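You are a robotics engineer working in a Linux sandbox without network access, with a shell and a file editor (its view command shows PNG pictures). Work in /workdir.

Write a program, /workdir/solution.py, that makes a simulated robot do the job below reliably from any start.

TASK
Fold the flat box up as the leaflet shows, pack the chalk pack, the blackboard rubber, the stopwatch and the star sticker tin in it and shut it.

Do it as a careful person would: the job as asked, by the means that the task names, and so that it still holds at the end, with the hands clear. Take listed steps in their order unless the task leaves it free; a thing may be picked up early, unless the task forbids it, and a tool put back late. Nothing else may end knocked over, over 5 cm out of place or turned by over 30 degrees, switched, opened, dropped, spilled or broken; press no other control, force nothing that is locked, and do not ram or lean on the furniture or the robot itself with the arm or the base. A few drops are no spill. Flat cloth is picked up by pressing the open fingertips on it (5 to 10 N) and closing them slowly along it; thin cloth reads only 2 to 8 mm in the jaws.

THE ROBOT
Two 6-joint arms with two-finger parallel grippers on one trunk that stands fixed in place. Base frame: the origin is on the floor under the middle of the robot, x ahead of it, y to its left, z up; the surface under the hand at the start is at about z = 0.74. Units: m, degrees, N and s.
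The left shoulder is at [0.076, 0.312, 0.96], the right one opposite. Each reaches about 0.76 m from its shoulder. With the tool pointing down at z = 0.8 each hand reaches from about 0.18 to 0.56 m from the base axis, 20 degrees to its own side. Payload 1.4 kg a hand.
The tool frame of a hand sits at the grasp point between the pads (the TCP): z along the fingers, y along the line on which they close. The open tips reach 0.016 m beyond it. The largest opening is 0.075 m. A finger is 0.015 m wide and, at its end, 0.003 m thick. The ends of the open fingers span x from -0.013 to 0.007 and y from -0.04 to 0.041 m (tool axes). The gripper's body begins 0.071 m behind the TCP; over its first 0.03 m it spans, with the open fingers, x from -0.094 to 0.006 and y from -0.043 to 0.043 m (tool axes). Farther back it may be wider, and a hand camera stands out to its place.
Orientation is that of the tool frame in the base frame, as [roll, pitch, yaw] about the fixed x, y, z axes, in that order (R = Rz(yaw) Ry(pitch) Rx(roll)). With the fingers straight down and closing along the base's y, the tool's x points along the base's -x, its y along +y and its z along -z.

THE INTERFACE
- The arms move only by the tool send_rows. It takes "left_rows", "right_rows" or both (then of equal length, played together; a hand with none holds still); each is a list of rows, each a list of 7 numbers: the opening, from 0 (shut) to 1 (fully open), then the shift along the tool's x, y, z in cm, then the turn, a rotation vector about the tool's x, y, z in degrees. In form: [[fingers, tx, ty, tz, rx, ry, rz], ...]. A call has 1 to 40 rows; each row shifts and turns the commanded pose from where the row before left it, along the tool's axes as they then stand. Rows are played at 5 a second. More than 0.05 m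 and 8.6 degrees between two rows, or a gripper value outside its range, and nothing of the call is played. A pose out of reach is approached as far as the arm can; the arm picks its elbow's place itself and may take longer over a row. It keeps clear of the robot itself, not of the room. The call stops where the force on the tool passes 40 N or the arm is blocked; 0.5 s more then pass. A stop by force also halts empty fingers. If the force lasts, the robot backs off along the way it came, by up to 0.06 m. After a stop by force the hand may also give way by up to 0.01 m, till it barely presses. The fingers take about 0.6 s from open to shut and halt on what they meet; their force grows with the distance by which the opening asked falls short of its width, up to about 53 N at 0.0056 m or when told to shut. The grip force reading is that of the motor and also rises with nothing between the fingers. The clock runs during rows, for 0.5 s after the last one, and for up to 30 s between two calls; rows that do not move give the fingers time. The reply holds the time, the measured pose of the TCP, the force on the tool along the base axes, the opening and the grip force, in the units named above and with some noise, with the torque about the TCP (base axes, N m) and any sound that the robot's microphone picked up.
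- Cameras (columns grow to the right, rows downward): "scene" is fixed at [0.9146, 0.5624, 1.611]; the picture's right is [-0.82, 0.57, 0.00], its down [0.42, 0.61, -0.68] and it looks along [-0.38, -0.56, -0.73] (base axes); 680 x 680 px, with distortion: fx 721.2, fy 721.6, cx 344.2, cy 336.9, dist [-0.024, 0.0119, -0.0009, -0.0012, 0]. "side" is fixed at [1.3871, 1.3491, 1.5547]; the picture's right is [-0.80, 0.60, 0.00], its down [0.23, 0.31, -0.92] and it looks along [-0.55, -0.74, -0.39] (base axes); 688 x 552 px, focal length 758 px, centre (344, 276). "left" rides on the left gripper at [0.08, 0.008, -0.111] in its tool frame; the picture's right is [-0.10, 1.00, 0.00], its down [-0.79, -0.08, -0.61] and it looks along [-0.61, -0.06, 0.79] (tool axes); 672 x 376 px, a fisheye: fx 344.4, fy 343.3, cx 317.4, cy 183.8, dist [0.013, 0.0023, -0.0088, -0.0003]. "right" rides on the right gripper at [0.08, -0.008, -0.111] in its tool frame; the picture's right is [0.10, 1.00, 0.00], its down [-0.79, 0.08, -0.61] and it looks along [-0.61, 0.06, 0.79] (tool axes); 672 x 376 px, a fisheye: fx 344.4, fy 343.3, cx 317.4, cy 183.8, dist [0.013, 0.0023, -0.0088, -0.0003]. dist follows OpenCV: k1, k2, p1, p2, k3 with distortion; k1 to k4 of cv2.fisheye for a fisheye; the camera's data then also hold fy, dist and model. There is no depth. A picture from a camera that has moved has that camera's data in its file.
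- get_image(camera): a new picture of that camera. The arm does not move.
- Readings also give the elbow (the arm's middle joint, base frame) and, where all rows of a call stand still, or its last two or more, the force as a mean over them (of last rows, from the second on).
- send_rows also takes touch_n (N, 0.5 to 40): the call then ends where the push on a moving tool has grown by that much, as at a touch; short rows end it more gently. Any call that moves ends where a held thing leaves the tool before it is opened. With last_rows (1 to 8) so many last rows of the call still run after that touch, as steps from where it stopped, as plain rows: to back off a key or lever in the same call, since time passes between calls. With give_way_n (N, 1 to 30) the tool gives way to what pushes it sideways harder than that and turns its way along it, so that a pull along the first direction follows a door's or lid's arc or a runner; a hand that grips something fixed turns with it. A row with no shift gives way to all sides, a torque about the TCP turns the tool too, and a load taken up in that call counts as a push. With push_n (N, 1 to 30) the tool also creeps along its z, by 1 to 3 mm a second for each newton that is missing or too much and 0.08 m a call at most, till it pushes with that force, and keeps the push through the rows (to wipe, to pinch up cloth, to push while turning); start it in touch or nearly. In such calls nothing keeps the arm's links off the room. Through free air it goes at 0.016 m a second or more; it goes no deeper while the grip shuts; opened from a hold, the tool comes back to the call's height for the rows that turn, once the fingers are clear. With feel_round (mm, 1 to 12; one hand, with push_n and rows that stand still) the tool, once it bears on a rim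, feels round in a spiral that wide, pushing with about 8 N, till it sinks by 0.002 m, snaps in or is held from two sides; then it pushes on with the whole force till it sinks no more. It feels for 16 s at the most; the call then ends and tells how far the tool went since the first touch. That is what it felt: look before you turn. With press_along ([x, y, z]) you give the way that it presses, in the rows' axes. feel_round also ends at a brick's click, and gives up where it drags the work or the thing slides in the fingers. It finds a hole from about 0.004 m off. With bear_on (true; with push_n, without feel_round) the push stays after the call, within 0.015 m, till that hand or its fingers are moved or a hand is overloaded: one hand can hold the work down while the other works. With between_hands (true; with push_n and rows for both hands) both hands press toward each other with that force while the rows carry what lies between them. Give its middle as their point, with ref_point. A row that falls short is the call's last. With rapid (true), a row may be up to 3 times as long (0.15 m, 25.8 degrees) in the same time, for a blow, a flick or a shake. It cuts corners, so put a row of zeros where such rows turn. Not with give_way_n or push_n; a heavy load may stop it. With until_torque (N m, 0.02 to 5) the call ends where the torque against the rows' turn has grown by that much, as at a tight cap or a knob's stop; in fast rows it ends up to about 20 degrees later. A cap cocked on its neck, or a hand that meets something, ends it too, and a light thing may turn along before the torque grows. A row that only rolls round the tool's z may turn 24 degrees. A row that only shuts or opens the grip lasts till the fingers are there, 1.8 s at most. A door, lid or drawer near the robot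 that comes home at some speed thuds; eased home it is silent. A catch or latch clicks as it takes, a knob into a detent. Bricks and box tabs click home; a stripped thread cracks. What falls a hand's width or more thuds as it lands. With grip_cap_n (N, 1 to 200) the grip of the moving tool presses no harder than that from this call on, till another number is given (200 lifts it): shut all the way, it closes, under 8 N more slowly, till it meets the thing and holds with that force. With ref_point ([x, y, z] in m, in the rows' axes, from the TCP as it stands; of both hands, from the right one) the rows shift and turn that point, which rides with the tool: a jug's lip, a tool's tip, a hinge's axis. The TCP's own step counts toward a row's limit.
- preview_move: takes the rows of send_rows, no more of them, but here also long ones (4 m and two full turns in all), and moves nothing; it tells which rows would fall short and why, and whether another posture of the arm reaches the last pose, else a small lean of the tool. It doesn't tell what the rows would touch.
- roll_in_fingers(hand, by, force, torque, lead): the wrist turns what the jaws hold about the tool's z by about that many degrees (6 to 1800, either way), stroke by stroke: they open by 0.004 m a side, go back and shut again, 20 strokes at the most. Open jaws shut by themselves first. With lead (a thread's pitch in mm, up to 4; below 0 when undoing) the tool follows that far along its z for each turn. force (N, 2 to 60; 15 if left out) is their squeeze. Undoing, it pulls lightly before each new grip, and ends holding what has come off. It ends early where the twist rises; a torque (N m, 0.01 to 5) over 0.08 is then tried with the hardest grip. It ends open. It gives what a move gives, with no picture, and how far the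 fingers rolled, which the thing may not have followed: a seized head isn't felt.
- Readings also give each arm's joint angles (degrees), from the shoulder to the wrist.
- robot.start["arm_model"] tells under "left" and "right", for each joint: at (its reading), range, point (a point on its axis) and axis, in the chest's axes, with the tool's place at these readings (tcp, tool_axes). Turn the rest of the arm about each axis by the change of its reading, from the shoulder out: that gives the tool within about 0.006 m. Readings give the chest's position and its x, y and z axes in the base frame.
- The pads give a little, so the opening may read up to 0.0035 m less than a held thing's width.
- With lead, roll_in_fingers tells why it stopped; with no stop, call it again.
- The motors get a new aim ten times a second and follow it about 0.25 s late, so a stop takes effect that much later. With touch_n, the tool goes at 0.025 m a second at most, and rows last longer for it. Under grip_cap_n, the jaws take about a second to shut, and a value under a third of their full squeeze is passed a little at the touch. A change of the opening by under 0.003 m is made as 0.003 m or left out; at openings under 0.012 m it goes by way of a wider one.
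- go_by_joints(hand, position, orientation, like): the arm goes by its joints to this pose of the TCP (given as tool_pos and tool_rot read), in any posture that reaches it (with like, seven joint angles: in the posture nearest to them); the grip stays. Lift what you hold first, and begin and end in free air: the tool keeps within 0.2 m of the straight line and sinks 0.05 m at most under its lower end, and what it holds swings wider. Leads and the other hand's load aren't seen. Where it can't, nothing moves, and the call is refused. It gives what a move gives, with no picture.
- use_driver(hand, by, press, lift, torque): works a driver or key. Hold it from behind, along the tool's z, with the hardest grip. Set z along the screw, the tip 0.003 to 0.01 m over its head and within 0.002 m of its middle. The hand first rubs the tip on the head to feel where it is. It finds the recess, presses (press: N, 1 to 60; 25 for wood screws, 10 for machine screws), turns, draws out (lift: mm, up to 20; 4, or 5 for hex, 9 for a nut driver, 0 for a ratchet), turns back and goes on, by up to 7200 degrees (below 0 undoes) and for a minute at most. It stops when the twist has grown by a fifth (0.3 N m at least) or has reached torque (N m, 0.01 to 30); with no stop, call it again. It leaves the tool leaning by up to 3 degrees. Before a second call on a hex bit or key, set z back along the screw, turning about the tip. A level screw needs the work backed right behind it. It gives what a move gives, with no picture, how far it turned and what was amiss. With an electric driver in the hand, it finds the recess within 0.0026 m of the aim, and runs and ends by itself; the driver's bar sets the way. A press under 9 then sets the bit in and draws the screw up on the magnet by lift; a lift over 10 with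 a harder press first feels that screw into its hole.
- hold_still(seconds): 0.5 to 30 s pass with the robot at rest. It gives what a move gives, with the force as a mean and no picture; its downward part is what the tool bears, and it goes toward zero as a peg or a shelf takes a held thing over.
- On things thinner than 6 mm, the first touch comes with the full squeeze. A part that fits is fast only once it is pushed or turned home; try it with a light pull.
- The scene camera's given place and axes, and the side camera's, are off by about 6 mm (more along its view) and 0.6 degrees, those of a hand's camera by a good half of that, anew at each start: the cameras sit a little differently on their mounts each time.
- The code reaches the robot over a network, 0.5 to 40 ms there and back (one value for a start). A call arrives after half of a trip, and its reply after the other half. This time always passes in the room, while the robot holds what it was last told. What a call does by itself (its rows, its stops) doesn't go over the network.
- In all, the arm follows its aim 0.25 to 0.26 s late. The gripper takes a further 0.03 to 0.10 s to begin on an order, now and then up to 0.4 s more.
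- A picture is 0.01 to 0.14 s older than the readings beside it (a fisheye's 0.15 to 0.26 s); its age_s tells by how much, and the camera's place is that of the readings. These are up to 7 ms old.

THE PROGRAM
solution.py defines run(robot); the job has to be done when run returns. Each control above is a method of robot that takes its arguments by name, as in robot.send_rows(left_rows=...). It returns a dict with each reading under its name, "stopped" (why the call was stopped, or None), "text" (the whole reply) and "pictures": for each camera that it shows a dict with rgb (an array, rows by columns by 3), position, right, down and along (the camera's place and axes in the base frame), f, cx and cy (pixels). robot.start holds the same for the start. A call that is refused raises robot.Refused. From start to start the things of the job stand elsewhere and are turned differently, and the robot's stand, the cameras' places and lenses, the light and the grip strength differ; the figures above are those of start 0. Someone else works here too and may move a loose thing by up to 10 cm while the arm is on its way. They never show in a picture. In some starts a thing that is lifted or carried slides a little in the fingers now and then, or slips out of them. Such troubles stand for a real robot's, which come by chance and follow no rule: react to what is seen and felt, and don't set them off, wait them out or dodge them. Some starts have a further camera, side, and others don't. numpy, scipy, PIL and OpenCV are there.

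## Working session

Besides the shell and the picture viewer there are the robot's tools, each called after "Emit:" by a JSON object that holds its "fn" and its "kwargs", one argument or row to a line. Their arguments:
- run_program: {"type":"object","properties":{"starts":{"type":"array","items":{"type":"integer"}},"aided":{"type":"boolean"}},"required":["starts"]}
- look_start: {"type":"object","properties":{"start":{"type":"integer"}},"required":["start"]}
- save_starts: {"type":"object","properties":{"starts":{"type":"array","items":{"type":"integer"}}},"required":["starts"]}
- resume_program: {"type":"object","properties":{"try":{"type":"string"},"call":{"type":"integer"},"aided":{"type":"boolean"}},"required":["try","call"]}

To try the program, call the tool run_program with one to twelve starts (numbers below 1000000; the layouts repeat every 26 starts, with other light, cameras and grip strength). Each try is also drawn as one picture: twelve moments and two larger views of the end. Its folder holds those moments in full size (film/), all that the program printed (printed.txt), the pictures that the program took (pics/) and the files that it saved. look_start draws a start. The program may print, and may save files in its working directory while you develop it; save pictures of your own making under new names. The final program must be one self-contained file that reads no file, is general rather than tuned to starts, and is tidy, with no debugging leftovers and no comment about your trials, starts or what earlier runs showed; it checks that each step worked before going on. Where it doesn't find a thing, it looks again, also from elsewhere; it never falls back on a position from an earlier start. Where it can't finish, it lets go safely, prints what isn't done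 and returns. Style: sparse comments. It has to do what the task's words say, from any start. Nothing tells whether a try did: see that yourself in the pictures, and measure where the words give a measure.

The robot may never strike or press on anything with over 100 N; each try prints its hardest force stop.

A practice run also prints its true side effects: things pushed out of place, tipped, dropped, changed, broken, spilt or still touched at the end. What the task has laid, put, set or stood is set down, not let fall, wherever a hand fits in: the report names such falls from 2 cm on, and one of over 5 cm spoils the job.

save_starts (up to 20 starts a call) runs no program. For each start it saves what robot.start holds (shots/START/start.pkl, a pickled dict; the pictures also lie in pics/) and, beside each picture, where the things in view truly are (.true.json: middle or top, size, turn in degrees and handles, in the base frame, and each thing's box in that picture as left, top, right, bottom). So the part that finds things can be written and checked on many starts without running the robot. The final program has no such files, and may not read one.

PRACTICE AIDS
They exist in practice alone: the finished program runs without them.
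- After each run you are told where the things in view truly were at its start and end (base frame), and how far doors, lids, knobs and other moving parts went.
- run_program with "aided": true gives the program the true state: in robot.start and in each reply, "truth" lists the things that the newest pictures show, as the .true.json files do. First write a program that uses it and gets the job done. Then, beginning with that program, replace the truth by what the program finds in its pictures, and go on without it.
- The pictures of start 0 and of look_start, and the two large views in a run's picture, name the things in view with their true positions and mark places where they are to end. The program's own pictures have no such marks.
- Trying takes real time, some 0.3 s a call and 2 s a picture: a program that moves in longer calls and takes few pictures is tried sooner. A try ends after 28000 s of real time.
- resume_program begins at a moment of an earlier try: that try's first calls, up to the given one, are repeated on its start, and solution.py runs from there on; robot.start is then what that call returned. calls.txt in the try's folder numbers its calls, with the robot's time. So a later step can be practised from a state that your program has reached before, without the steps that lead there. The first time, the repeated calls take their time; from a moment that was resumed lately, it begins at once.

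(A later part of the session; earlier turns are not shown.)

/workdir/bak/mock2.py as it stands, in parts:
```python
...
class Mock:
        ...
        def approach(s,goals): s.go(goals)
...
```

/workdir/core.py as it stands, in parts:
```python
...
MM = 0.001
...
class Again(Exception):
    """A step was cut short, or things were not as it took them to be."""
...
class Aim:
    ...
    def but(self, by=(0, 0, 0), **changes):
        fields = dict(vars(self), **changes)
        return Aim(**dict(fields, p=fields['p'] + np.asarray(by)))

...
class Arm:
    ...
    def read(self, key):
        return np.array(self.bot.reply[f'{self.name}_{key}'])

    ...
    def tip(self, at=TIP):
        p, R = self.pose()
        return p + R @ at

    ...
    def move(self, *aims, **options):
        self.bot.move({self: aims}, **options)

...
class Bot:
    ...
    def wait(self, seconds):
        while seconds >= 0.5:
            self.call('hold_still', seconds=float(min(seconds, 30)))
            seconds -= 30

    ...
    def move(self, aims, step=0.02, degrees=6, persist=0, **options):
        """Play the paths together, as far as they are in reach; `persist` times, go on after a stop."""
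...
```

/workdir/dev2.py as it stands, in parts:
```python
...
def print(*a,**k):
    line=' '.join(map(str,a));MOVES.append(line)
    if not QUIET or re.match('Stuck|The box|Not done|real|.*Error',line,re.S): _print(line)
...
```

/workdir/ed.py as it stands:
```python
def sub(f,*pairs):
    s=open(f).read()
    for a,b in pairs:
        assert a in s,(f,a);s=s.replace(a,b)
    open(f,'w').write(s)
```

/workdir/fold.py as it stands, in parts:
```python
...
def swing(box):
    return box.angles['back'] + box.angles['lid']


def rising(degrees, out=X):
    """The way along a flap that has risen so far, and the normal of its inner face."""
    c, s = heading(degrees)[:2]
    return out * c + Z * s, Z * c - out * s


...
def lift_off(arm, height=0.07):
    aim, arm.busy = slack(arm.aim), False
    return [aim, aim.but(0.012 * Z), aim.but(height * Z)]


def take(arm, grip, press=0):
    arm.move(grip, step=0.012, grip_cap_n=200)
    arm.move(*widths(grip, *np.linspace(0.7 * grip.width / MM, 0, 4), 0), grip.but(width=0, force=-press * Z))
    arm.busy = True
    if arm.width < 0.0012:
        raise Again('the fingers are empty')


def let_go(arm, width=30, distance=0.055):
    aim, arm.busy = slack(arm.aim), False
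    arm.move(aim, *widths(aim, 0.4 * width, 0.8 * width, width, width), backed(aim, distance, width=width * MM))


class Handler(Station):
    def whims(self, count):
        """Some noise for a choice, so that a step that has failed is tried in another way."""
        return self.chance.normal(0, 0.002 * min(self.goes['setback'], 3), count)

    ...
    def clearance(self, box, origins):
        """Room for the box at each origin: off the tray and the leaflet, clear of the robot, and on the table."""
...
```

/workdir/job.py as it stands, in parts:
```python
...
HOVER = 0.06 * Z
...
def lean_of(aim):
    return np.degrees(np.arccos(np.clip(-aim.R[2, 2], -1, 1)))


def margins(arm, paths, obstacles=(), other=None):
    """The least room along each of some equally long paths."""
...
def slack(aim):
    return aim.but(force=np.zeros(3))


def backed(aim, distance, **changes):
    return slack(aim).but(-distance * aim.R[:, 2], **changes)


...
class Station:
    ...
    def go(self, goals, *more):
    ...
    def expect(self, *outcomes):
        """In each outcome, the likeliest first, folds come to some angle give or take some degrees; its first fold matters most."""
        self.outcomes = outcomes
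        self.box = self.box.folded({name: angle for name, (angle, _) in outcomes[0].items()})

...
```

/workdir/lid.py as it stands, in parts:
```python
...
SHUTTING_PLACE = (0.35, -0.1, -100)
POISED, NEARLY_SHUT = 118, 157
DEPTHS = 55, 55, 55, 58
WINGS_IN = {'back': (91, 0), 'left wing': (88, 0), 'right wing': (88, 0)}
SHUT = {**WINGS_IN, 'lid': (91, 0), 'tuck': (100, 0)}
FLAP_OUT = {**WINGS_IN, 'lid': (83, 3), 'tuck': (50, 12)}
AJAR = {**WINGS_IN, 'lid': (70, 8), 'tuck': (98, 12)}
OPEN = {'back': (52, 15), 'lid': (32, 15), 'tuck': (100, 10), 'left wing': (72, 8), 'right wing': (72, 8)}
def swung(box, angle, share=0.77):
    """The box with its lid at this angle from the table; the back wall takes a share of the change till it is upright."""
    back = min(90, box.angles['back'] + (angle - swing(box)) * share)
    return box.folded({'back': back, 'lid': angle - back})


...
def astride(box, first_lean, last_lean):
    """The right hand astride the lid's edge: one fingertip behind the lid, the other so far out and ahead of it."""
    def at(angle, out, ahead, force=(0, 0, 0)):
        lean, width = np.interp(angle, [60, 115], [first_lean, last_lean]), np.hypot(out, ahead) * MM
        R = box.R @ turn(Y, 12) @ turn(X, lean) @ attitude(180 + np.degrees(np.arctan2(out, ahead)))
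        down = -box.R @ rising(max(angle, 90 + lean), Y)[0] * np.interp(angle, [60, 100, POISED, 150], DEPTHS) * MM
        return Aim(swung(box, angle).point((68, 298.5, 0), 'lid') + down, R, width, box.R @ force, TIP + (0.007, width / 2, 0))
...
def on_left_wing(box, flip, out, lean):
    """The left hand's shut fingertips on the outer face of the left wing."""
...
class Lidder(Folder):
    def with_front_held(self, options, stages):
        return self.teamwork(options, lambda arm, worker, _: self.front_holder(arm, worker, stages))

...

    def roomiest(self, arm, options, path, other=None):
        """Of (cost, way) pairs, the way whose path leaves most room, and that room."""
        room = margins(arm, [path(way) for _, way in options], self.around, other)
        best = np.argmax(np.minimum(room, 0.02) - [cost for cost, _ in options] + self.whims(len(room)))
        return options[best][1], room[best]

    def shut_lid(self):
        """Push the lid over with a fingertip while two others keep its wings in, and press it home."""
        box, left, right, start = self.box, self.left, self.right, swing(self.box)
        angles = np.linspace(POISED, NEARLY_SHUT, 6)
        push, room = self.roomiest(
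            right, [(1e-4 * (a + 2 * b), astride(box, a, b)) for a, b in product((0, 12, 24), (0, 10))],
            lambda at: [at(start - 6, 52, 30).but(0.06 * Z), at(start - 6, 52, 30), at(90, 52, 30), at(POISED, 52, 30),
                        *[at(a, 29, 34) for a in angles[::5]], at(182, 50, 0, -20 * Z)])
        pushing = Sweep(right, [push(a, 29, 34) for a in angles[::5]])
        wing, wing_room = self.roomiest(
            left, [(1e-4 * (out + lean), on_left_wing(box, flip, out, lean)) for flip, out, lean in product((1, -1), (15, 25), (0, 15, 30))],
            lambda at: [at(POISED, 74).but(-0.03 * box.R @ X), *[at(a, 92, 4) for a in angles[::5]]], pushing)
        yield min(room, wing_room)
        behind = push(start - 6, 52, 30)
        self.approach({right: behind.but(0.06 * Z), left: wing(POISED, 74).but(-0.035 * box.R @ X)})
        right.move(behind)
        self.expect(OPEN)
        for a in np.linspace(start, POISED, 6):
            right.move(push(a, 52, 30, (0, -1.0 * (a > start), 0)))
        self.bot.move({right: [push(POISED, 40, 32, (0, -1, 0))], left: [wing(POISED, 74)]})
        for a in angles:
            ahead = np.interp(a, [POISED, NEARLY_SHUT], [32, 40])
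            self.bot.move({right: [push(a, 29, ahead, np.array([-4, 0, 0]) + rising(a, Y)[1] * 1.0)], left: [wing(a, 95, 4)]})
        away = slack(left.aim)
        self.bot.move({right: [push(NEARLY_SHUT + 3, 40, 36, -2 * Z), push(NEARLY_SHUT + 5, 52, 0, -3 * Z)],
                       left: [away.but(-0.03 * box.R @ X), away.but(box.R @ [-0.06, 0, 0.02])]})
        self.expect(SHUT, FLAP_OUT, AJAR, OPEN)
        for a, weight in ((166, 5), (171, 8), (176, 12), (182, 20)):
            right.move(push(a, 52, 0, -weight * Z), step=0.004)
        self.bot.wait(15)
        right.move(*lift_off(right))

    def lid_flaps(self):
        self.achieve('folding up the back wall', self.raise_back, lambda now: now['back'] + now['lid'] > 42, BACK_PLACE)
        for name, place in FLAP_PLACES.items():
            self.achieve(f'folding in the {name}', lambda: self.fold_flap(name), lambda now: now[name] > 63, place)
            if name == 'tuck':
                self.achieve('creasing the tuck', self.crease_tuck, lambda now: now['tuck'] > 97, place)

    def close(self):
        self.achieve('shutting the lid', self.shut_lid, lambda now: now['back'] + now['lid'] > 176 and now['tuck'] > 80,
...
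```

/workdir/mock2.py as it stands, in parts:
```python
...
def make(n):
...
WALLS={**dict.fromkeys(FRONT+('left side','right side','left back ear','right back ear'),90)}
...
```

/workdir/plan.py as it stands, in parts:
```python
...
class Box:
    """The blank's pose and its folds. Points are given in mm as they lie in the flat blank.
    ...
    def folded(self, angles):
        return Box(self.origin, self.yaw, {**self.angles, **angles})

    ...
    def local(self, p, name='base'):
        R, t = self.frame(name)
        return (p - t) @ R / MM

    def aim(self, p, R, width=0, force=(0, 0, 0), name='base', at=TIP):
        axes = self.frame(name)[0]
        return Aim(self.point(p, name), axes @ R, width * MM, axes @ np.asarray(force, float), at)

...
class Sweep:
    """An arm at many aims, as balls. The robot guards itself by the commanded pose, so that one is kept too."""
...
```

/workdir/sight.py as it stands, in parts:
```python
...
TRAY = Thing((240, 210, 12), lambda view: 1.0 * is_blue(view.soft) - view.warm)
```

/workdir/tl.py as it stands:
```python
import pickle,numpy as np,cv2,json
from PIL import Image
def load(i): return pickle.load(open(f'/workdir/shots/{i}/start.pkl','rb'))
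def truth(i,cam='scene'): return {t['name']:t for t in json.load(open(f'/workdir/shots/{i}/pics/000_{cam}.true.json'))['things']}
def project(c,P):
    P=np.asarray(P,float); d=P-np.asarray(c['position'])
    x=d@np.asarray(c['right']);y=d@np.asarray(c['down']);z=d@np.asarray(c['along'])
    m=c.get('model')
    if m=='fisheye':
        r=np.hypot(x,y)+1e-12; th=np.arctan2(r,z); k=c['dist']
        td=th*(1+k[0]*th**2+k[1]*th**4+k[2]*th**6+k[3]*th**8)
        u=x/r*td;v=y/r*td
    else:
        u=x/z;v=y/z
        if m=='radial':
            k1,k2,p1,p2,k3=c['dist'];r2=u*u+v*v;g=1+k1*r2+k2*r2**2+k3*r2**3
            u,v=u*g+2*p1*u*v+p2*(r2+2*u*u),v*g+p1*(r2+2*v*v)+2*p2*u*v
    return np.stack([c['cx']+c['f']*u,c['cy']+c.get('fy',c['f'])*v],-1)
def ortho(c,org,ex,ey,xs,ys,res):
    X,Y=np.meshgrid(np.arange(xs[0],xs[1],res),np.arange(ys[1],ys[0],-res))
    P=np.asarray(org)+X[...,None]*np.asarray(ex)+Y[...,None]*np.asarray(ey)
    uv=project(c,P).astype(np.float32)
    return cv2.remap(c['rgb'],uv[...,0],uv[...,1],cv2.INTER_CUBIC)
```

View /workdir/runs/083_start6/film.png

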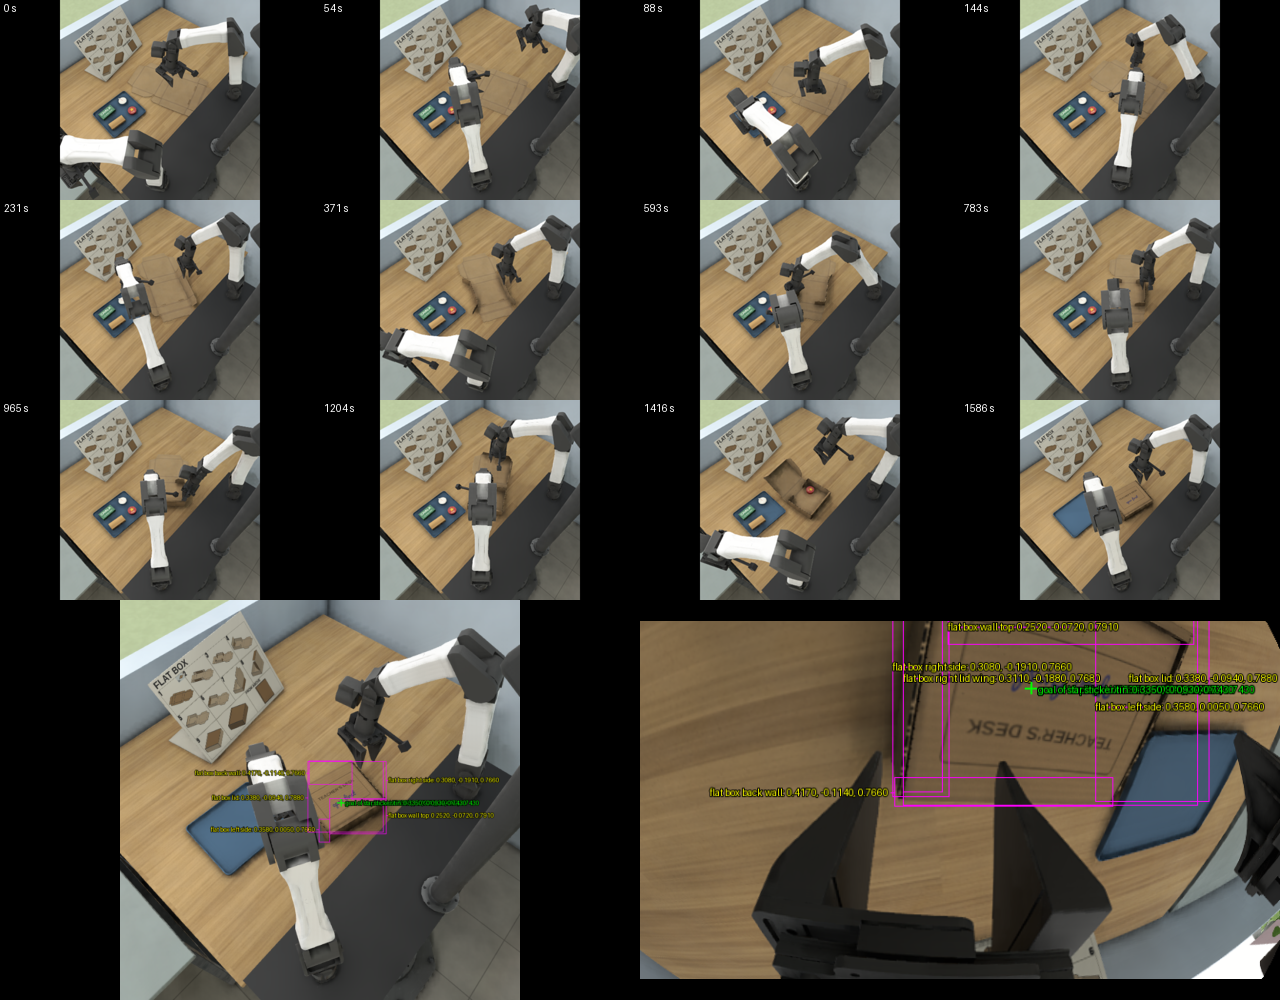

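```bash
cd /workdir; ls runs/083_start6; cat runs/083_start6/printed.txt | tail -5; cat show.py; cat mock2.py; cat sc.py
```

```text
calls.txt
film
film.png
log.pkl
moves.txt
pics
printed.txt
solution.py
state.pkl
  . #1199 d(-3,-18)-4 tk=103 |r (76,-17,46) F(0,2,21) w52
  . #1200 d(-3,-18)-4 tk=103
  . #1202 d(-3,-18)-4 |r (72,-15,119) F(0,-1,-2) w52
  look v3 s0.55 (340,-98,-105) #1207 t1586 d(-3,-8)+1 B=90/90 lid=92/92 tk=98/103? Lw=88/88 Rw=88/88
real s 2381 cpu 9  sl:c
import sys,pickle,glob,cv2,numpy as np
run=sorted(glob.glob('runs/*'))[-1] if len(sys.argv)<2 or sys.argv[1]=='-' else sorted(glob.glob(f'runs/{sys.argv[1]}*'))[0]
fs=sorted(glob.glob(run+'/film/*.png'));idx=[int(a) for a in sys.argv[2:]] or range(len(fs))
ims=[]
for i in idx:
    im=cv2.imread(fs[i])[40:340,170:490].copy();cv2.putText(im,fs[i].split('/')[-1][:-4],(3,14),0,.45,(0,255,255),1);ims.append(im)
n=3 if len(ims)>4 else 2
while len(ims)%n: ims.append(0*ims[0])
cv2.imwrite('v/a.png',np.vstack([np.hstack(ims[i:i+n]) for i in range(0,len(ims),n)]));print([f.split('/')[-1] for f in fs])
"""kinematic dry run over layouts: mock2.py 'method names' starts..."""
import sys,os,time,pickle,traceback
from tl import load,truth
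from multiprocessing import Pool
src=''.join(open(f'/workdir/{f}.py').read() for f in('core','plan','sight','job','fold','lid','pack') if os.path.exists(f'/workdir/{f}.py'));exec(src)
I=lambda v:'('+','.join('%d'%round(x) for x in v)+')'
def track(v,box,d): return box,1,{}
def rpy(a): return Rotation.from_euler('xyz',a,degrees=True).as_matrix()
class Mock:
    class Refused(Exception): pass
    least=.0025
    def __init__(s,n):
        s.start=load(n);s.st={h:[np.array(s.start[h+'_tool_pos']),rpy(s.start[h+'_tool_rot']),1] for h in('left','right')};s.t=0;s.n=0
    def reply(s):
        r=dict(s.start);s.n+=1
        for h,(p,R,g) in s.st.items():
            r[h+'_tool_pos']=p.tolist();r[h+'_tool_rot']=Rotation.from_matrix(R).as_euler('xyz',degrees=True).tolist();r[h+'_grip_width']=max(g*.075,s.least)
        return r
    def play(s,kw,real):
        for h in s.st:
            p,R,g=s.st[h]
            for i,row in enumerate(kw.get(h+'_rows',[])):
                row=np.array(row);assert np.linalg.norm(row[1:4])<=5 and np.linalg.norm(row[4:])<=8.6,row
                p=p+R@row[1:4]/100;R=R@spin(np.radians(row[4:]));g=row[0]
                q,m=inverse(1 if h=='left' else -1,p,R)
                if not real and (m<-19 or np.minimum(q-LOW,HIGH-q).min()<-.035): return f'{h} hand would fall short: row {i+1} {np.degrees(q).round()}'
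            if real: s.st[h]=[p,R,g]
        return ''
    def send_rows(s,**kw): s.play(kw,True);return s.reply()
    def hold_still(s,seconds): return s.reply()
    def preview_move(s,**kw): s.n+=1;return dict(text=s.play(kw,False),stopped=None)
def layout(n):
    f=f'/workdir/v/lay{n}.pkl'
    if not os.path.exists(f):
        v=View(load(n)['pictures']['scene']);fb=truth(n)['flat box'];box=Box([*fb['centre'][:2],.74],fb['yaw']);b=search(v,box,.05,range(-4,5))[1]
        Q=turn(Z,box.yaw-b.yaw);v.pose=box.origin+Q@(v.pose[0]-b.origin),Q@v.pose[1];resect(v,box,SCENE_DOUBT,(8,5,3));vs=[v]
        P=load(n)['pictures'];vs+=[View(P['side'])] if n in(4,6,8,11,13,22,25) else []
        tr=TRAY.at((.5,.1,.74),0).found(vs,.55)[0];tb=Table(vs,box,tr)
        pickle.dump((box.origin,box.yaw,tr.origin,tr.yaw,vars(tb)),open(f,'wb'))
    o,y,tf,ty,tv=pickle.load(open(f,'rb'));tb=Table.__new__(Table);vars(tb).update(tv);return Box(o,y),TRAY.at(tf,ty),tb
def make(n):
    Base=globals().get('Packer') or globals().get('Lidder') or Folder
    class J(Base):
        out='';evals=0
        def look(s,doubts=(),**k):
            pass
        def glance(s): return []
        def confirm(s,*a): pass
        def carry_low(s,*a):
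            go=s.go;s.go=lambda *b:(setattr(s,'out',s.out+'HIGH'),go(*b));Base.carry_low(s,*a);del s.go
        def take_stock(s,w):
            s.stand_aside(s.tray.outline());s.loose={k:riding(t,s.tray0,s.tray) for k,t in s.items.items() if k not in s.packed}
        def spot(s,name,*a): return s.loose[name]
        def scene_view(s): pass
        def hand_view(s,a): pass
        def holds(s,*a): return True
        def set_down(s,*a): Base.set_down(s,*a);return 50
        def note(s,*w):
            if w[0] in('tray','guide') or w[0] in ITEMS: s.out+=' '+w[0][0]+I(1000*np.array(w[1:]))
            if len(w)==1 and 'nearly' not in str(w[0]): s.out+=f' !{str(w[0])[:50]}'
        def room_at(s,*a): s.evals+=1;return Base.room_at(s,*a)
        def carry(s,g): s.out+='c';Base.carry(s,g)
        def drag(s,g): s.out+='d';Base.drag(s,g)
        def achieve(s,what,step,*a,**k):
            def step2():
                for r in step(): s.last=r;yield r
            s.bot.robot.least=.008 if 'lock' in what else .0025;s.out+=' |'+''.join(x[0] for x in what.split()[-3:] if x not in('the','in','up'));s.last=-9;o=s.box
            try: Base.achieve(s,what,step2,*a,**k)
            finally: s.out+=(f' {1000*s.last:.0f}' if s.last>-9 else '')+(I([*s.box.origin[:2]*1000,s.box.yaw]) if np.linalg.norm(o.origin-s.box.origin)>.001 else '')
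    j=J(Mock(n));j.box,j.tray,j.table=layout(n);j.go({a:parking(a)[1] for a in j.arms});Thing.found=lambda s,*a:(s,1);T={}
    for c in('side','left','right','scene'):
        with suppress(Exception): T.update(truth(n,c))
    j.tray0=j.tray;j.items={k:t.at([*T[k]['centre'][:2],.744],T[k]['yaw']+90*(k=='stopwatch')) for k,t in ITEMS.items()};return j
WALLS={**dict.fromkeys(FRONT+('left side','right side','left back ear','right back ear'),90)}
def walled(j): j.box=Box([.383,-.155,.74],-132).folded(WALLS)
def lidded(j): j.box=Box([.35,-.1,.74],-84).folded({**WALLS,'back':41,'lid':18,'left wing':72,'right wing':76,'tuck':103})
def rich(x):
    if isinstance(x,tuple) and x and isinstance(x[0],str):
        return Box(*x[1:]) if x[0]=='Box' else Aim(**x[1]) if x[0]=='Aim' else {'tray':TRAY,**ITEMS}[x[1]].at(*x[2:]) if x[0]=='Thing' else x
    if isinstance(x,dict): return {k:rich(v) for k,v in x.items()}
    if isinstance(x,list): return [rich(v) for v in x]
    return x
def state(j,run,call):
    d=pickle.load(open(f'/workdir/runs/{run}/state.pkl','rb'));st=rich(pickle.loads(d['states'][call]));vars(j).update(st['job']);j.tray=TRAY.at(*st['job']['tray']);vars(j.table).update(d['table'])
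    for a,v in zip(j.arms,st['arms']): vars(a).update(v);j.bot.robot.st[a.name]=[*a.command,a.aim.width/.075]
    j.bot.reply=j.bot.robot.reply()
def one(n):
    t0=time.time();j=make(n)
    try: exec(sys.argv[1],dict(globals(),j=j,n=n))
    except (GiveUp,Again) as e: j.out+=f' GIVEUP {e}'
    except Exception: j.out+=traceback.format_exc()[-400:]
    return f'{n}:{j.out} [{j.bot.robot.n}c {j.evals}e {time.time()-t0:.0f}s]'
if __name__=='__main__':
    with Pool(2) as p:
        for r in p.imap(one,[int(a) for a in sys.argv[2:]] or range(26)): print(r,flush=True)
import sys;keys=sys.argv[1:];sys.argv=['','']
from mock2 import *
LID={**WALLS,'back':41,'lid':13};S={'left side':94,'right side':92};E={f'{a} {b} ear':-40 for a in('left','right') for b in('front','back')}
F={'left front ear':82,'right front ear':82};B={'left back ear':90,'right back ear':90}
ST={'lift':({},lambda j:j.lift_blank()),'rs':({'left side':21,'right side':47},lambda j:j.fold_side('right side')),'ls':({'left side':21,'right side':92},lambda j:j.fold_side('left side')),
'rf':({**S,**E},lambda j:j.fold_ear('right front ear',140)),'lf':({**S,**E,'right front ear':82},lambda j:j.fold_ear('left front ear',140)),
'rf2':({**S,**E,'right front ear':55},lambda j:j.fold_ear('right front ear',140)),'lf2':({**S,**E,'right front ear':82,'left front ear':55},lambda j:j.fold_ear('left front ear',140)),
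'rb':({**S,**E,**F},lambda j:j.fold_ear('right back ear',153)),'lb':({**S,**E,**F,'right back ear':90},lambda j:j.fold_ear('left back ear',153)),
'sf':({**S,**F,**B},lambda j:j.start_front()),'ff':({**S,**F,**B,'front':21},lambda j:j.fold_front()),
'back':(WALLS,lambda j:j.raise_back()),'rw':(LID,lambda j:j.fold_flap('right wing')),'tk':({**LID,'right wing':76},lambda j:j.fold_flap('tuck')),'lw':({**LID,'tuck':72,'right wing':76},lambda j:j.fold_flap('left wing')),
'ct':({**LID,'right wing':76,'tuck':72},lambda j:j.crease_tuck()),'sh':({**LID,'back':33,'lid':5,'left wing':72,'right wing':76,'tuck':72},lambda j:j.shut_lid())}
def f(k):
    j=make(6);j.tray=TRAY.at((.9,.9,.74),0);j.table.inset[:]=1;j.table.clearance[:]=1;out=k+'\n';a,st=ST[k]
    for yaw in((-70,-85,-100,-115,-130) if k in'lw cr sh'.split() else (-120,-132,-144,-156,-168)):
        out+=f'{yaw:5}'
        for x in((.32,.36,.40) if k in'lw cr sh ct'.split() else (.35,.39,.43)):
            out+=' |'
            for y in(-.04,-.08,-.12,-.16):
                j.box=Box([x,y,.74],yaw).folded(a);out+=f'{1000*next(st(j)):4.0f}'
        out+='\n'
    return out
with Pool(2) as p: print(*p.map(f,keys),sep='')
```

```bash
cd /workdir
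cat lay.py; sed -n 290,436p sight.py
```

```text
import sys;sys.argv=['','']
from mock2 import *
tiles=[]
for n in range(26):
    box,tray,tb=layout(n)
    S=300;im=np.zeros((240,200,3),np.uint8)
    xs=np.linspace(.0,1.0,200);ys=np.linspace(.6,-.6,240)
    P=np.stack(np.broadcast_arrays(xs[None],ys[:,None],.74),-1)
    im[tb.support(P)>0]=(90,130,170);im[tb.distance(P+.03*Z)<.002]=(255,255,255);im[(tray.distance(P+.004*Z)<.002)]=(160,70,20)
    px=lambda p:(int(p[0]*200),int((.6-p[1])*200))
    for b,c in((box,(0,0,0)),(Box([.39,-.15,.74],-129),(0,255,0))):
        for name,(_,_,_,(x0,x1,y0,y1)) in PANELS.items():
            cv2.polylines(im,[np.array([px(b.point((x,y,0))) for x,y in((x0,y0),(x1,y0),(x1,y1),(x0,y1))])],True,c,1)
    cv2.line(im,(33,0),(33,240),(0,0,255),1);cv2.putText(im,str(n),(2,14),0,.5,(0,255,255),1)
    tiles.append(im[10:230,10:190])
while len(tiles)%7: tiles.append(0*tiles[0])
cv2.imwrite('v/a.png',np.vstack([np.hstack(tiles[i:i+7]) for i in range(0,len(tiles),7)]))
    def misses(d):
        frames = panel_frames(model(d))
        return np.concatenate([soften(e.misses(e.carried(frames), view.pose), reach / 3) / 2
                               for e, view in zip(edges, aimed(d))] + [d / prior])

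    d = np.zeros(len(prior))
    for reach in (7, 4, 3):
        edges = [Edges(view, model(d), chosen).match(reach) for view in aimed(d)]
        fit = least_squares(misses, d, xtol=1e-3, ftol=1e-3, max_nfev=8)
        d = fit.x
    spread = np.sqrt(np.diag(np.linalg.inv(fit.jac.T @ fit.jac)))
    share = sum(e.found.sum() for e in edges) / (20 + sum(e.seen.sum() for e in edges))
    return aimed(d), model(d), share, {'place': spread[:2].max(), **dict(zip(doubts, spread[3:]))}


def track(views, box, doubts):
    """Fit the box to the views; `doubts` has the degrees by which folds may be off.

    Gives the box, the evidence for it, the share of its edges that were found, and how far off each fold may still be.
    """
    def settled(names):
        return ~belongs([kin for name in names for kin in family(name)])

    unsure, rivals = [name for name in NAMES if name in doubts], {}
    box = best_shift(views, box, settled(unsure))
    aimed, box = refine(views, box, {}, settled(unsure))[:2]
    for i, name in enumerate(unsure):
        box, rivals[name] = best_angle(aimed, box, name, doubts[name], settled(unsure[i + 1:]))
    aimed, box, share, spread = refine(views, box, {name: doubts.get(name, 2) for name in NAMES if box.angles[name] and name != 'top'}, True)
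    return box, evidence(aimed, box), share, {**spread, **{name: max(spread.get(name, 0), rivals[name]) for name in unsure}}


# ---------------------------------------------------------------- calibration

SCENE_DOUBT = np.array([0.008] * 3 + [0.011] * 3)
HAND_DOUBT = np.array([0.015] * 3 + [0.07] * 3)
ARM_DOUBT = np.array([0.03] * 6 + [0.004] * 3 + [0.006] * 3 + [1e-4, 0.001, 0.002, 0.01, 0.03, 0.01])
FINGERTIPS = np.array([[7, -38.5, 11.5], [7, 38.5, 11.5]]) * MM


def resect(view, box, doubt, reaches):
    """Move the camera till the flat blank's edges fit; gives the number found and the pose's covariance."""
    position, axes = view.pose
    d = np.zeros(6)

    def pose(d):
        return position + d[:3], spin(d[3:]) @ axes

    for reach in reaches:
        edges = Edges(view, box).match(reach)
        fit = least_squares(lambda d: np.r_[soften(edges.misses(pose=pose(d)), reach / 3) / 2, d / doubt], d,
                            x_scale=0.01, max_nfev=12)
        d = fit.x
        view.pose = pose(d)
    return edges, np.linalg.inv(fit.jac.T @ fit.jac)


class Fix:
    """Where a picture puts its camera relative to the flat blank."""

    def __init__(self, view, box):
        self.view, self.given = view, view.pose
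        box = search(view, box, 0.05, np.arange(-9, 10, 1.5))[1]
        (position, axes), points, fits = view.pose, Edges(view, box).points, []
        pivot = points.sum(0) / max(len(points), 1)
        for zoom, *tilt in product((1, 0.92, 1.08), (0, -0.07, 0.07), (0, -0.07, 0.07)):
            Q = spin([*tilt, 0])
            view.pose = pivot + zoom * Q @ (position - pivot), Q @ axes
            edges, covariance = resect(view, box, HAND_DOUBT, (12, 9, 6, 4, 3))
            fits.append((evidence([view], box), edges, covariance, view.pose))
            if edges.found.sum() > 0.87 * edges.seen.sum():
                break
        _, edges, self.covariance, view.pose = max(fits, key=lambda fit: fit[0])
        self.good = edges.found.sum() > max(30, 0.6 * edges.seen.sum())
        self.position, self.axes = box.R.T @ (view.pose[0] - box.origin), box.R.T @ view.pose[1]

    def errors(self, box, pose, doubt):
        turned = unspin(pose[1] @ (box.R @ self.axes).T)
        root = np.linalg.cholesky(self.covariance + np.diag(doubt ** 2))
        return np.linalg.solve(root, np.r_[pose[0] - box.origin - box.R @ self.position, turned])


def find_fingertips(views, guesses):
    """The open fingers stay put in a hand camera's pictures while the bright table changes behind them."""
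    image = cv2.GaussianBlur(np.percentile([view.rgb[..., 0] for view in views], 70, 0), (0, 0), 0.7)
    found = []
    for corner in guesses.astype(int) - [30, 32]:
        patch = cv2.resize(image[corner[1]:corner[1] + 70, corner[0]:corner[0] + 60], None, fx=4, fy=4)
        labels = ndimage.label(patch < (np.median(patch[:32]) + np.percentile(patch[-40:], 10)) / 2)[0]
        rows, columns = np.nonzero(labels == np.bincount(labels[-4:].ravel(), minlength=2)[1:].argmax() + 1)
        if not len(rows) or rows.min() < 32:
            return None
        found.append(corner + [columns[rows < rows.min() + 8].mean() / 4 - 0.375, rows.min() / 4 - 0.5])
    return np.array(found)


def calibrate(box, scene, fixes):
    """Find the arms' errors and the blank's true place together; `fixes` has each arm's joint angles and fix per picture."""
    tips = {}
    for arm, own in fixes.items():
        views = [fix.view for _, fix in own]
        tips[arm] = find_fingertips(views, views[0].project(FINGERTIPS, arm.mounted(np.zeros(18))))

    def misses(x):
        place = shifted(box, x[:3])
        out = [scene.errors(place, scene.given, SCENE_DOUBT)]
        for (arm, own), errors in zip(fixes.items(), x[3:].reshape(2, 18) * ARM_DOUBT):
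            poses = zip(*arm.camera(np.array([q for q, _ in own]), errors))
            out += [soften(fix.errors(place, pose, np.array([0.001] * 3 + [0.004] * 3)), 2)
                    for (_, fix), pose in zip(own, poses) if fix.good]
            if tips[arm] is not None:
                out.append(soften((own[0][1].view.project(FINGERTIPS, arm.mounted(errors)) - tips[arm]).ravel() / 0.7, 3))
        return np.concatenate(out + [x[3:]])

    fit = least_squares(misses, np.zeros(39), ftol=1e-4, max_nfev=40)
    for arm, errors in zip(fixes, fit.x[3:].reshape(2, 18) * ARM_DOUBT):
        arm.errors = errors
    return shifted(box, fit.x[:3])


# ---------------------------------------------------------------- the table and what stands on it


def is_blue(rgb):
    return (rgb[..., 2] > 1.45 * rgb[..., 0]) & (rgb[..., 2] > rgb[..., 1]) & (rgb[..., 2] > 35)


class Table:
    """The top as the pictures show it. What lies beyond its far part, the leaflet above all, counts as tall."""

    CELL, CORNER = 0.005, np.array([0, -0.9])

    def __init__(self, views, box, tray):
        grid = table_grid(self.CORNER, (220, 360), self.CELL)
        votes = np.zeros(grid.shape[:2])
        for view in views:
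            red = view.soft[..., 0]
            wood = red > 1.35 * view.soft[..., 2]
            top = wood & (red > 0.62 * np.percentile(red * wood, 90)) | is_blue(view.soft)
            vote = (2.0 * top - (~top & (view.soft.max(2) > 90))).astype(np.float32)
            votes += np.nan_to_num(sample(vote, view.project(grid))) * (unit(view.pose[0] - grid)[..., 2] > 0.4)
        blank = (np.abs(box.local(grid)[..., :2] - [0, 73]) < [160, 275]).all(-1)
        labels = ndimage.label(ndimage.binary_opening((votes > 0) | blank | (tray.distance(grid) < 0.015), iterations=3))[0]
        top = ndimage.binary_fill_holes(labels == np.bincount(labels.ravel(), minlength=2)[1:].argmax() + 1)
        bare = ndimage.binary_opening(top & ~blank, iterations=2) | (np.linalg.norm(grid - box.origin, axis=-1) < 0.08)
        hull = cv2.convexHull(np.argwhere(bare)[:, ::-1].astype(np.int32))
        hull = cv2.fillConvexPoly(np.zeros(top.shape, np.uint8), hull, 1)
```

```bash
cd /workdir && export OMP_NUM_THREADS=1 OPENBLAS_NUM_THREADS=1 && python lay.py
```

```text
(no output)
```

View /workdir/v/a.png

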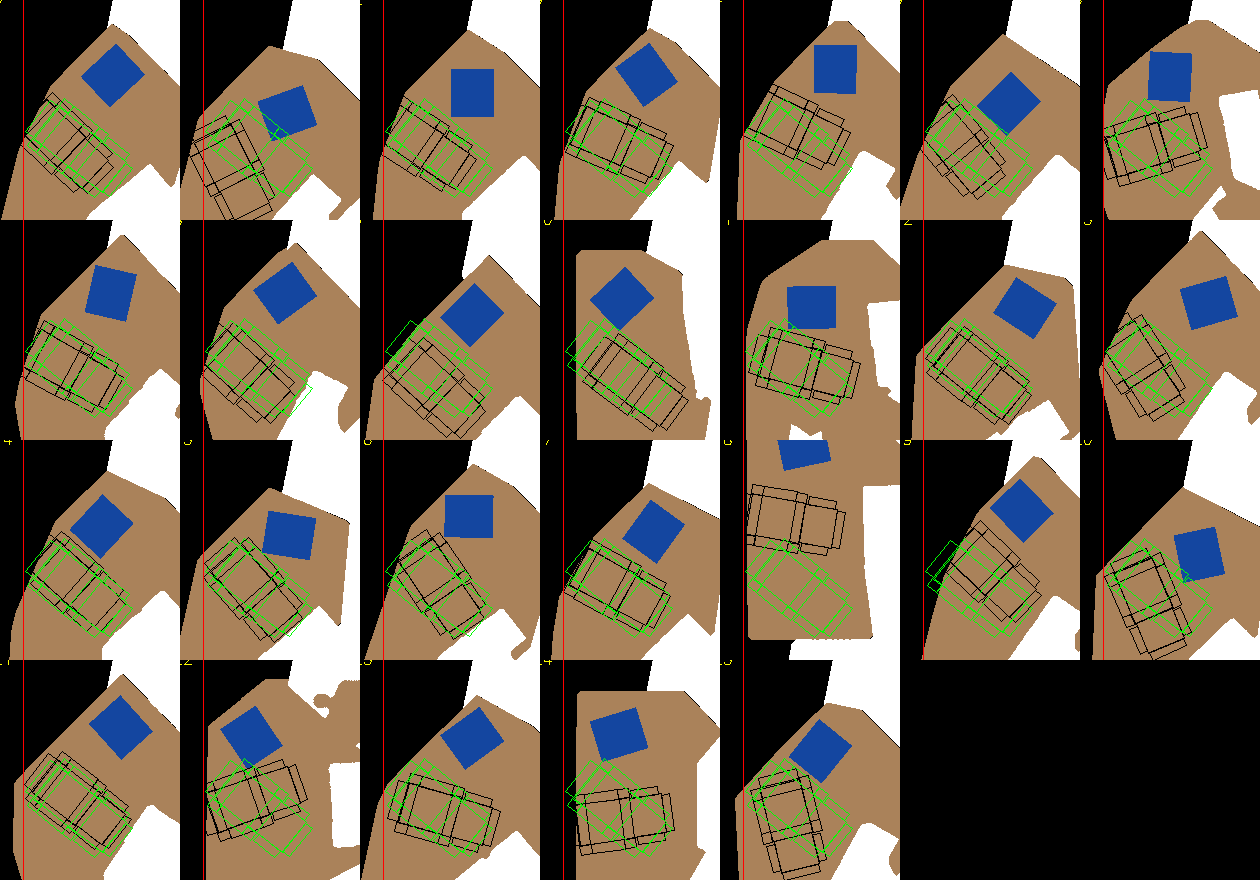

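```bash
cd /workdir && export OMP_NUM_THREADS=1 OPENBLAS_NUM_THREADS=1 && cp lid.py bak/lid_083.py && python - <<'E'
from ed import sub
s=open('lid.py').read()
a=s.index('    def roomiest(');b=s.index('    def lid_flaps(')
new='''    def shut_lid(self):
        """Push the lid over with a fingertip while two others keep its wings in, and press it home."""
        box, left, right, start = self.box, self.left, self.right, swing(self.box)
        options = []
        for first_lean, last_lean in product((0, 12, 24), (0, 10)):
            push = astride(box, first_lean, last_lean)
            late = [push(POISED, 29, 34), push(NEARLY_SHUT, 29, 40), push(182, 52, 0, -20 * Z)]
            early = [push(start - 6).but(HOVER), push(start - 6), push(90), push(BENT)]
            room = min(margins(right, [late], self.around)[0], 0.02)
            options.append((right, early, 1e-4 * (first_lean + 2 * last_lean) - room, (push, late, room)))
        if start > BENT:
            push, _, room = min(options, key=lambda option: option[2])[3]
            yield room
            self.approach({right: push(start - 10, 52, 0).but(0.03 * Z)})
            return self.press_home(push)
        held_room, _, (push, late, room), hold = self.with_front_held(options, [swung(box, BENT)])
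        wings = [on_left_wing(box, *choice) for choice in product((1, -1), (15, 25), (0, 15, 30))]
        paths = [[wing(POISED, 74).but(-0.035 * box.R @ X), wing(POISED, 92, 4), wing(NEARLY_SHUT, 92, 4)] for wing in wings]
        rooms = np.minimum(margins(left, paths, self.around, Sweep(right, late[:2])), 0.02)
        best = np.argmax(rooms - [1.5e-4 * lean_of(path[0]) for path in paths] + self.whims(len(paths)))
        yield min(held_room, room, rooms[best])
        self.approach({right: push(start - 6).but(HOVER), left: backed(hold, 0.05)})
        take(left, hold, 4)
        right.move(push(start - 6))
        self.expect(OPEN)
        try:
            self.bend_lid(push, start)
            self.go({left: paths[best][0]})
            self.swing_over(push, wings[best])
        except Again:
            self.draw_back(push)
            raise
        self.press_home(push)

    def lid_angle(self):
        """The lid's angle from the table, by the fingertip behind it."""
        _, y, z = self.box.local(self.right.tip(self.right.aim.at))
        return np.degrees(np.arctan2(z - 50, y - 88))

    def bend_lid(self, push, start):
        """Crease the lid while the box is held, so that it takes little force from then on."""
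        self.right.busy = True
        self.right.move(*[push(a, force=2 * rising(a, Y)[1]) for a in np.linspace(start, BENT, 8)], step=0.015)
        self.bot.wait(8)
        self.right.move(push(POISED))
        self.box = swung(self.box, POISED)
        let_go(self.left)

    def swing_over(self, push, wing):
        left, right, inward = self.left, self.right, -self.box.R @ X
        self.bot.move({right: [push(POISED, 40, 32)], left: [wing(POISED, 74)]})
        for a in range(POISED, 183, 7):
            ahead, force = np.interp(a, [POISED, NEARLY_SHUT], [32, 40]), 2 * rising(a, Y)[1] * (a > POISED) - 3.5 * X - Z
            self.bot.move({right: [push(a, 29, ahead, force)], left: [wing(min(a, self.lid_angle() + 7, NEARLY_SHUT), 95, 4.5)]}, persist=2)
            if self.lid_angle() > NEARLY_SHUT - 5:
                self.bot.move({right: [push(NEARLY_SHUT + 3, 40, 36, -3 * Z), push(NEARLY_SHUT + 5, 52, 0, -4 * Z)],
                               left: [slack(left.aim).but(0.03 * inward), slack(left.aim).but(0.06 * inward + 0.02 * Z)]}, persist=2)
                return
        raise Again('the lid jams')

    def draw_back(self, push):
        """Let the lid swing open against the fingertip."""
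        if not self.left.busy and self.left.aim.p[2] < 0.93:
            self.left.move(slack(self.left.aim).but(-0.03 * self.box.R @ X), persist=1)
        self.right.move(*[push(a) for a in np.linspace(min(self.lid_angle(), NEARLY_SHUT), 45, 8)], push(45).but(HOVER), persist=1)
        self.right.busy = False
        self.expect(OPEN)

    def press_home(self, push):
        self.expect(SHUT, FLAP_OUT, AJAR, OPEN)
        for a, weight in ((166, 5), (171, 8), (176, 12), (182, 20)):
            self.right.move(push(a, 52, 0, -weight * Z), step=0.004, persist=1)
        self.bot.wait(15)
        self.right.move(*lift_off(self.right))

'''
open('lid.py','w').write(s[:a]+new+s[b:])
sub('lid.py',('POISED, NEARLY_SHUT = 118, 157\nDEPTHS = 55, 55, 55, 58\n','POISED, BENT, NEARLY_SHUT = 116, 130, 157  # angles of the lid from the table\n'),
("def at(angle, out, ahead, force=(0, 0, 0)):","def at(angle, out=52, ahead=30, force=(0, 0, 0)):"),
(" * np.interp(angle, [60, 100, POISED, 150], DEPTHS) * MM"," * 0.056"))
E
cat > sc3.py <<'E'
import sys;sys.argv=['','']
from mock2 import *
def f(yaw):
    j=make(6);j.tray=TRAY.at((.9,.9,.74),0);j.table.inset[:]=1;j.table.clearance[:]=1;out=f'{yaw:5}'
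    for x in(.32,.35,.38,.41):
        out+=' |'
        for y in(-.04,-.08,-.12,-.16,-.2):
            j.box=Box([x,y,.74],yaw).folded({**WALLS,'back':33,'lid':5,'left wing':72,'right wing':76,'tuck':103});out+=f'{1000*next(j.shut_lid()):4.0f}'
    return out
with Pool(2) as p: print(*p.map(f,(-85,-95,-105,-115,-125,-135)),sep='\n')
E
time python sc3.py
```

```text
  -85 |  -3  -4  -6  -6  -7 | -52 -31  -7  -5 -19 |-145-124-112-109-116 |-243-222-210-207-213
  -95 |   4   2  -0  -1  -2 |  12   9   6   3  -0 | -35 -13  -6 -25 -40 |-127-115-111-117-133
 -105 |  16  13  10   7   5 |  18  17  13  11   8 |  18  18  17  14  12 |   9  13   9  -9 -43
 -115 |  13  11   8   8  11 |  18  18  18  18  18 |  18  18  18  18  18 |  18  18  18  18   5
 -125 | -18   1  -1  -3  -1 |  -9   8  10   9  11 |  -2  14  18  18  18 |   3  18  18  18  -6
 -135 | -53 -35 -12 -11 -11 | -42 -25  -5  -0   0 | -34 -18   1  12 -50 | -27 -12   5 -56-106
real	0m3.673s
user	0m6.774s
sys	0m0.135s
```

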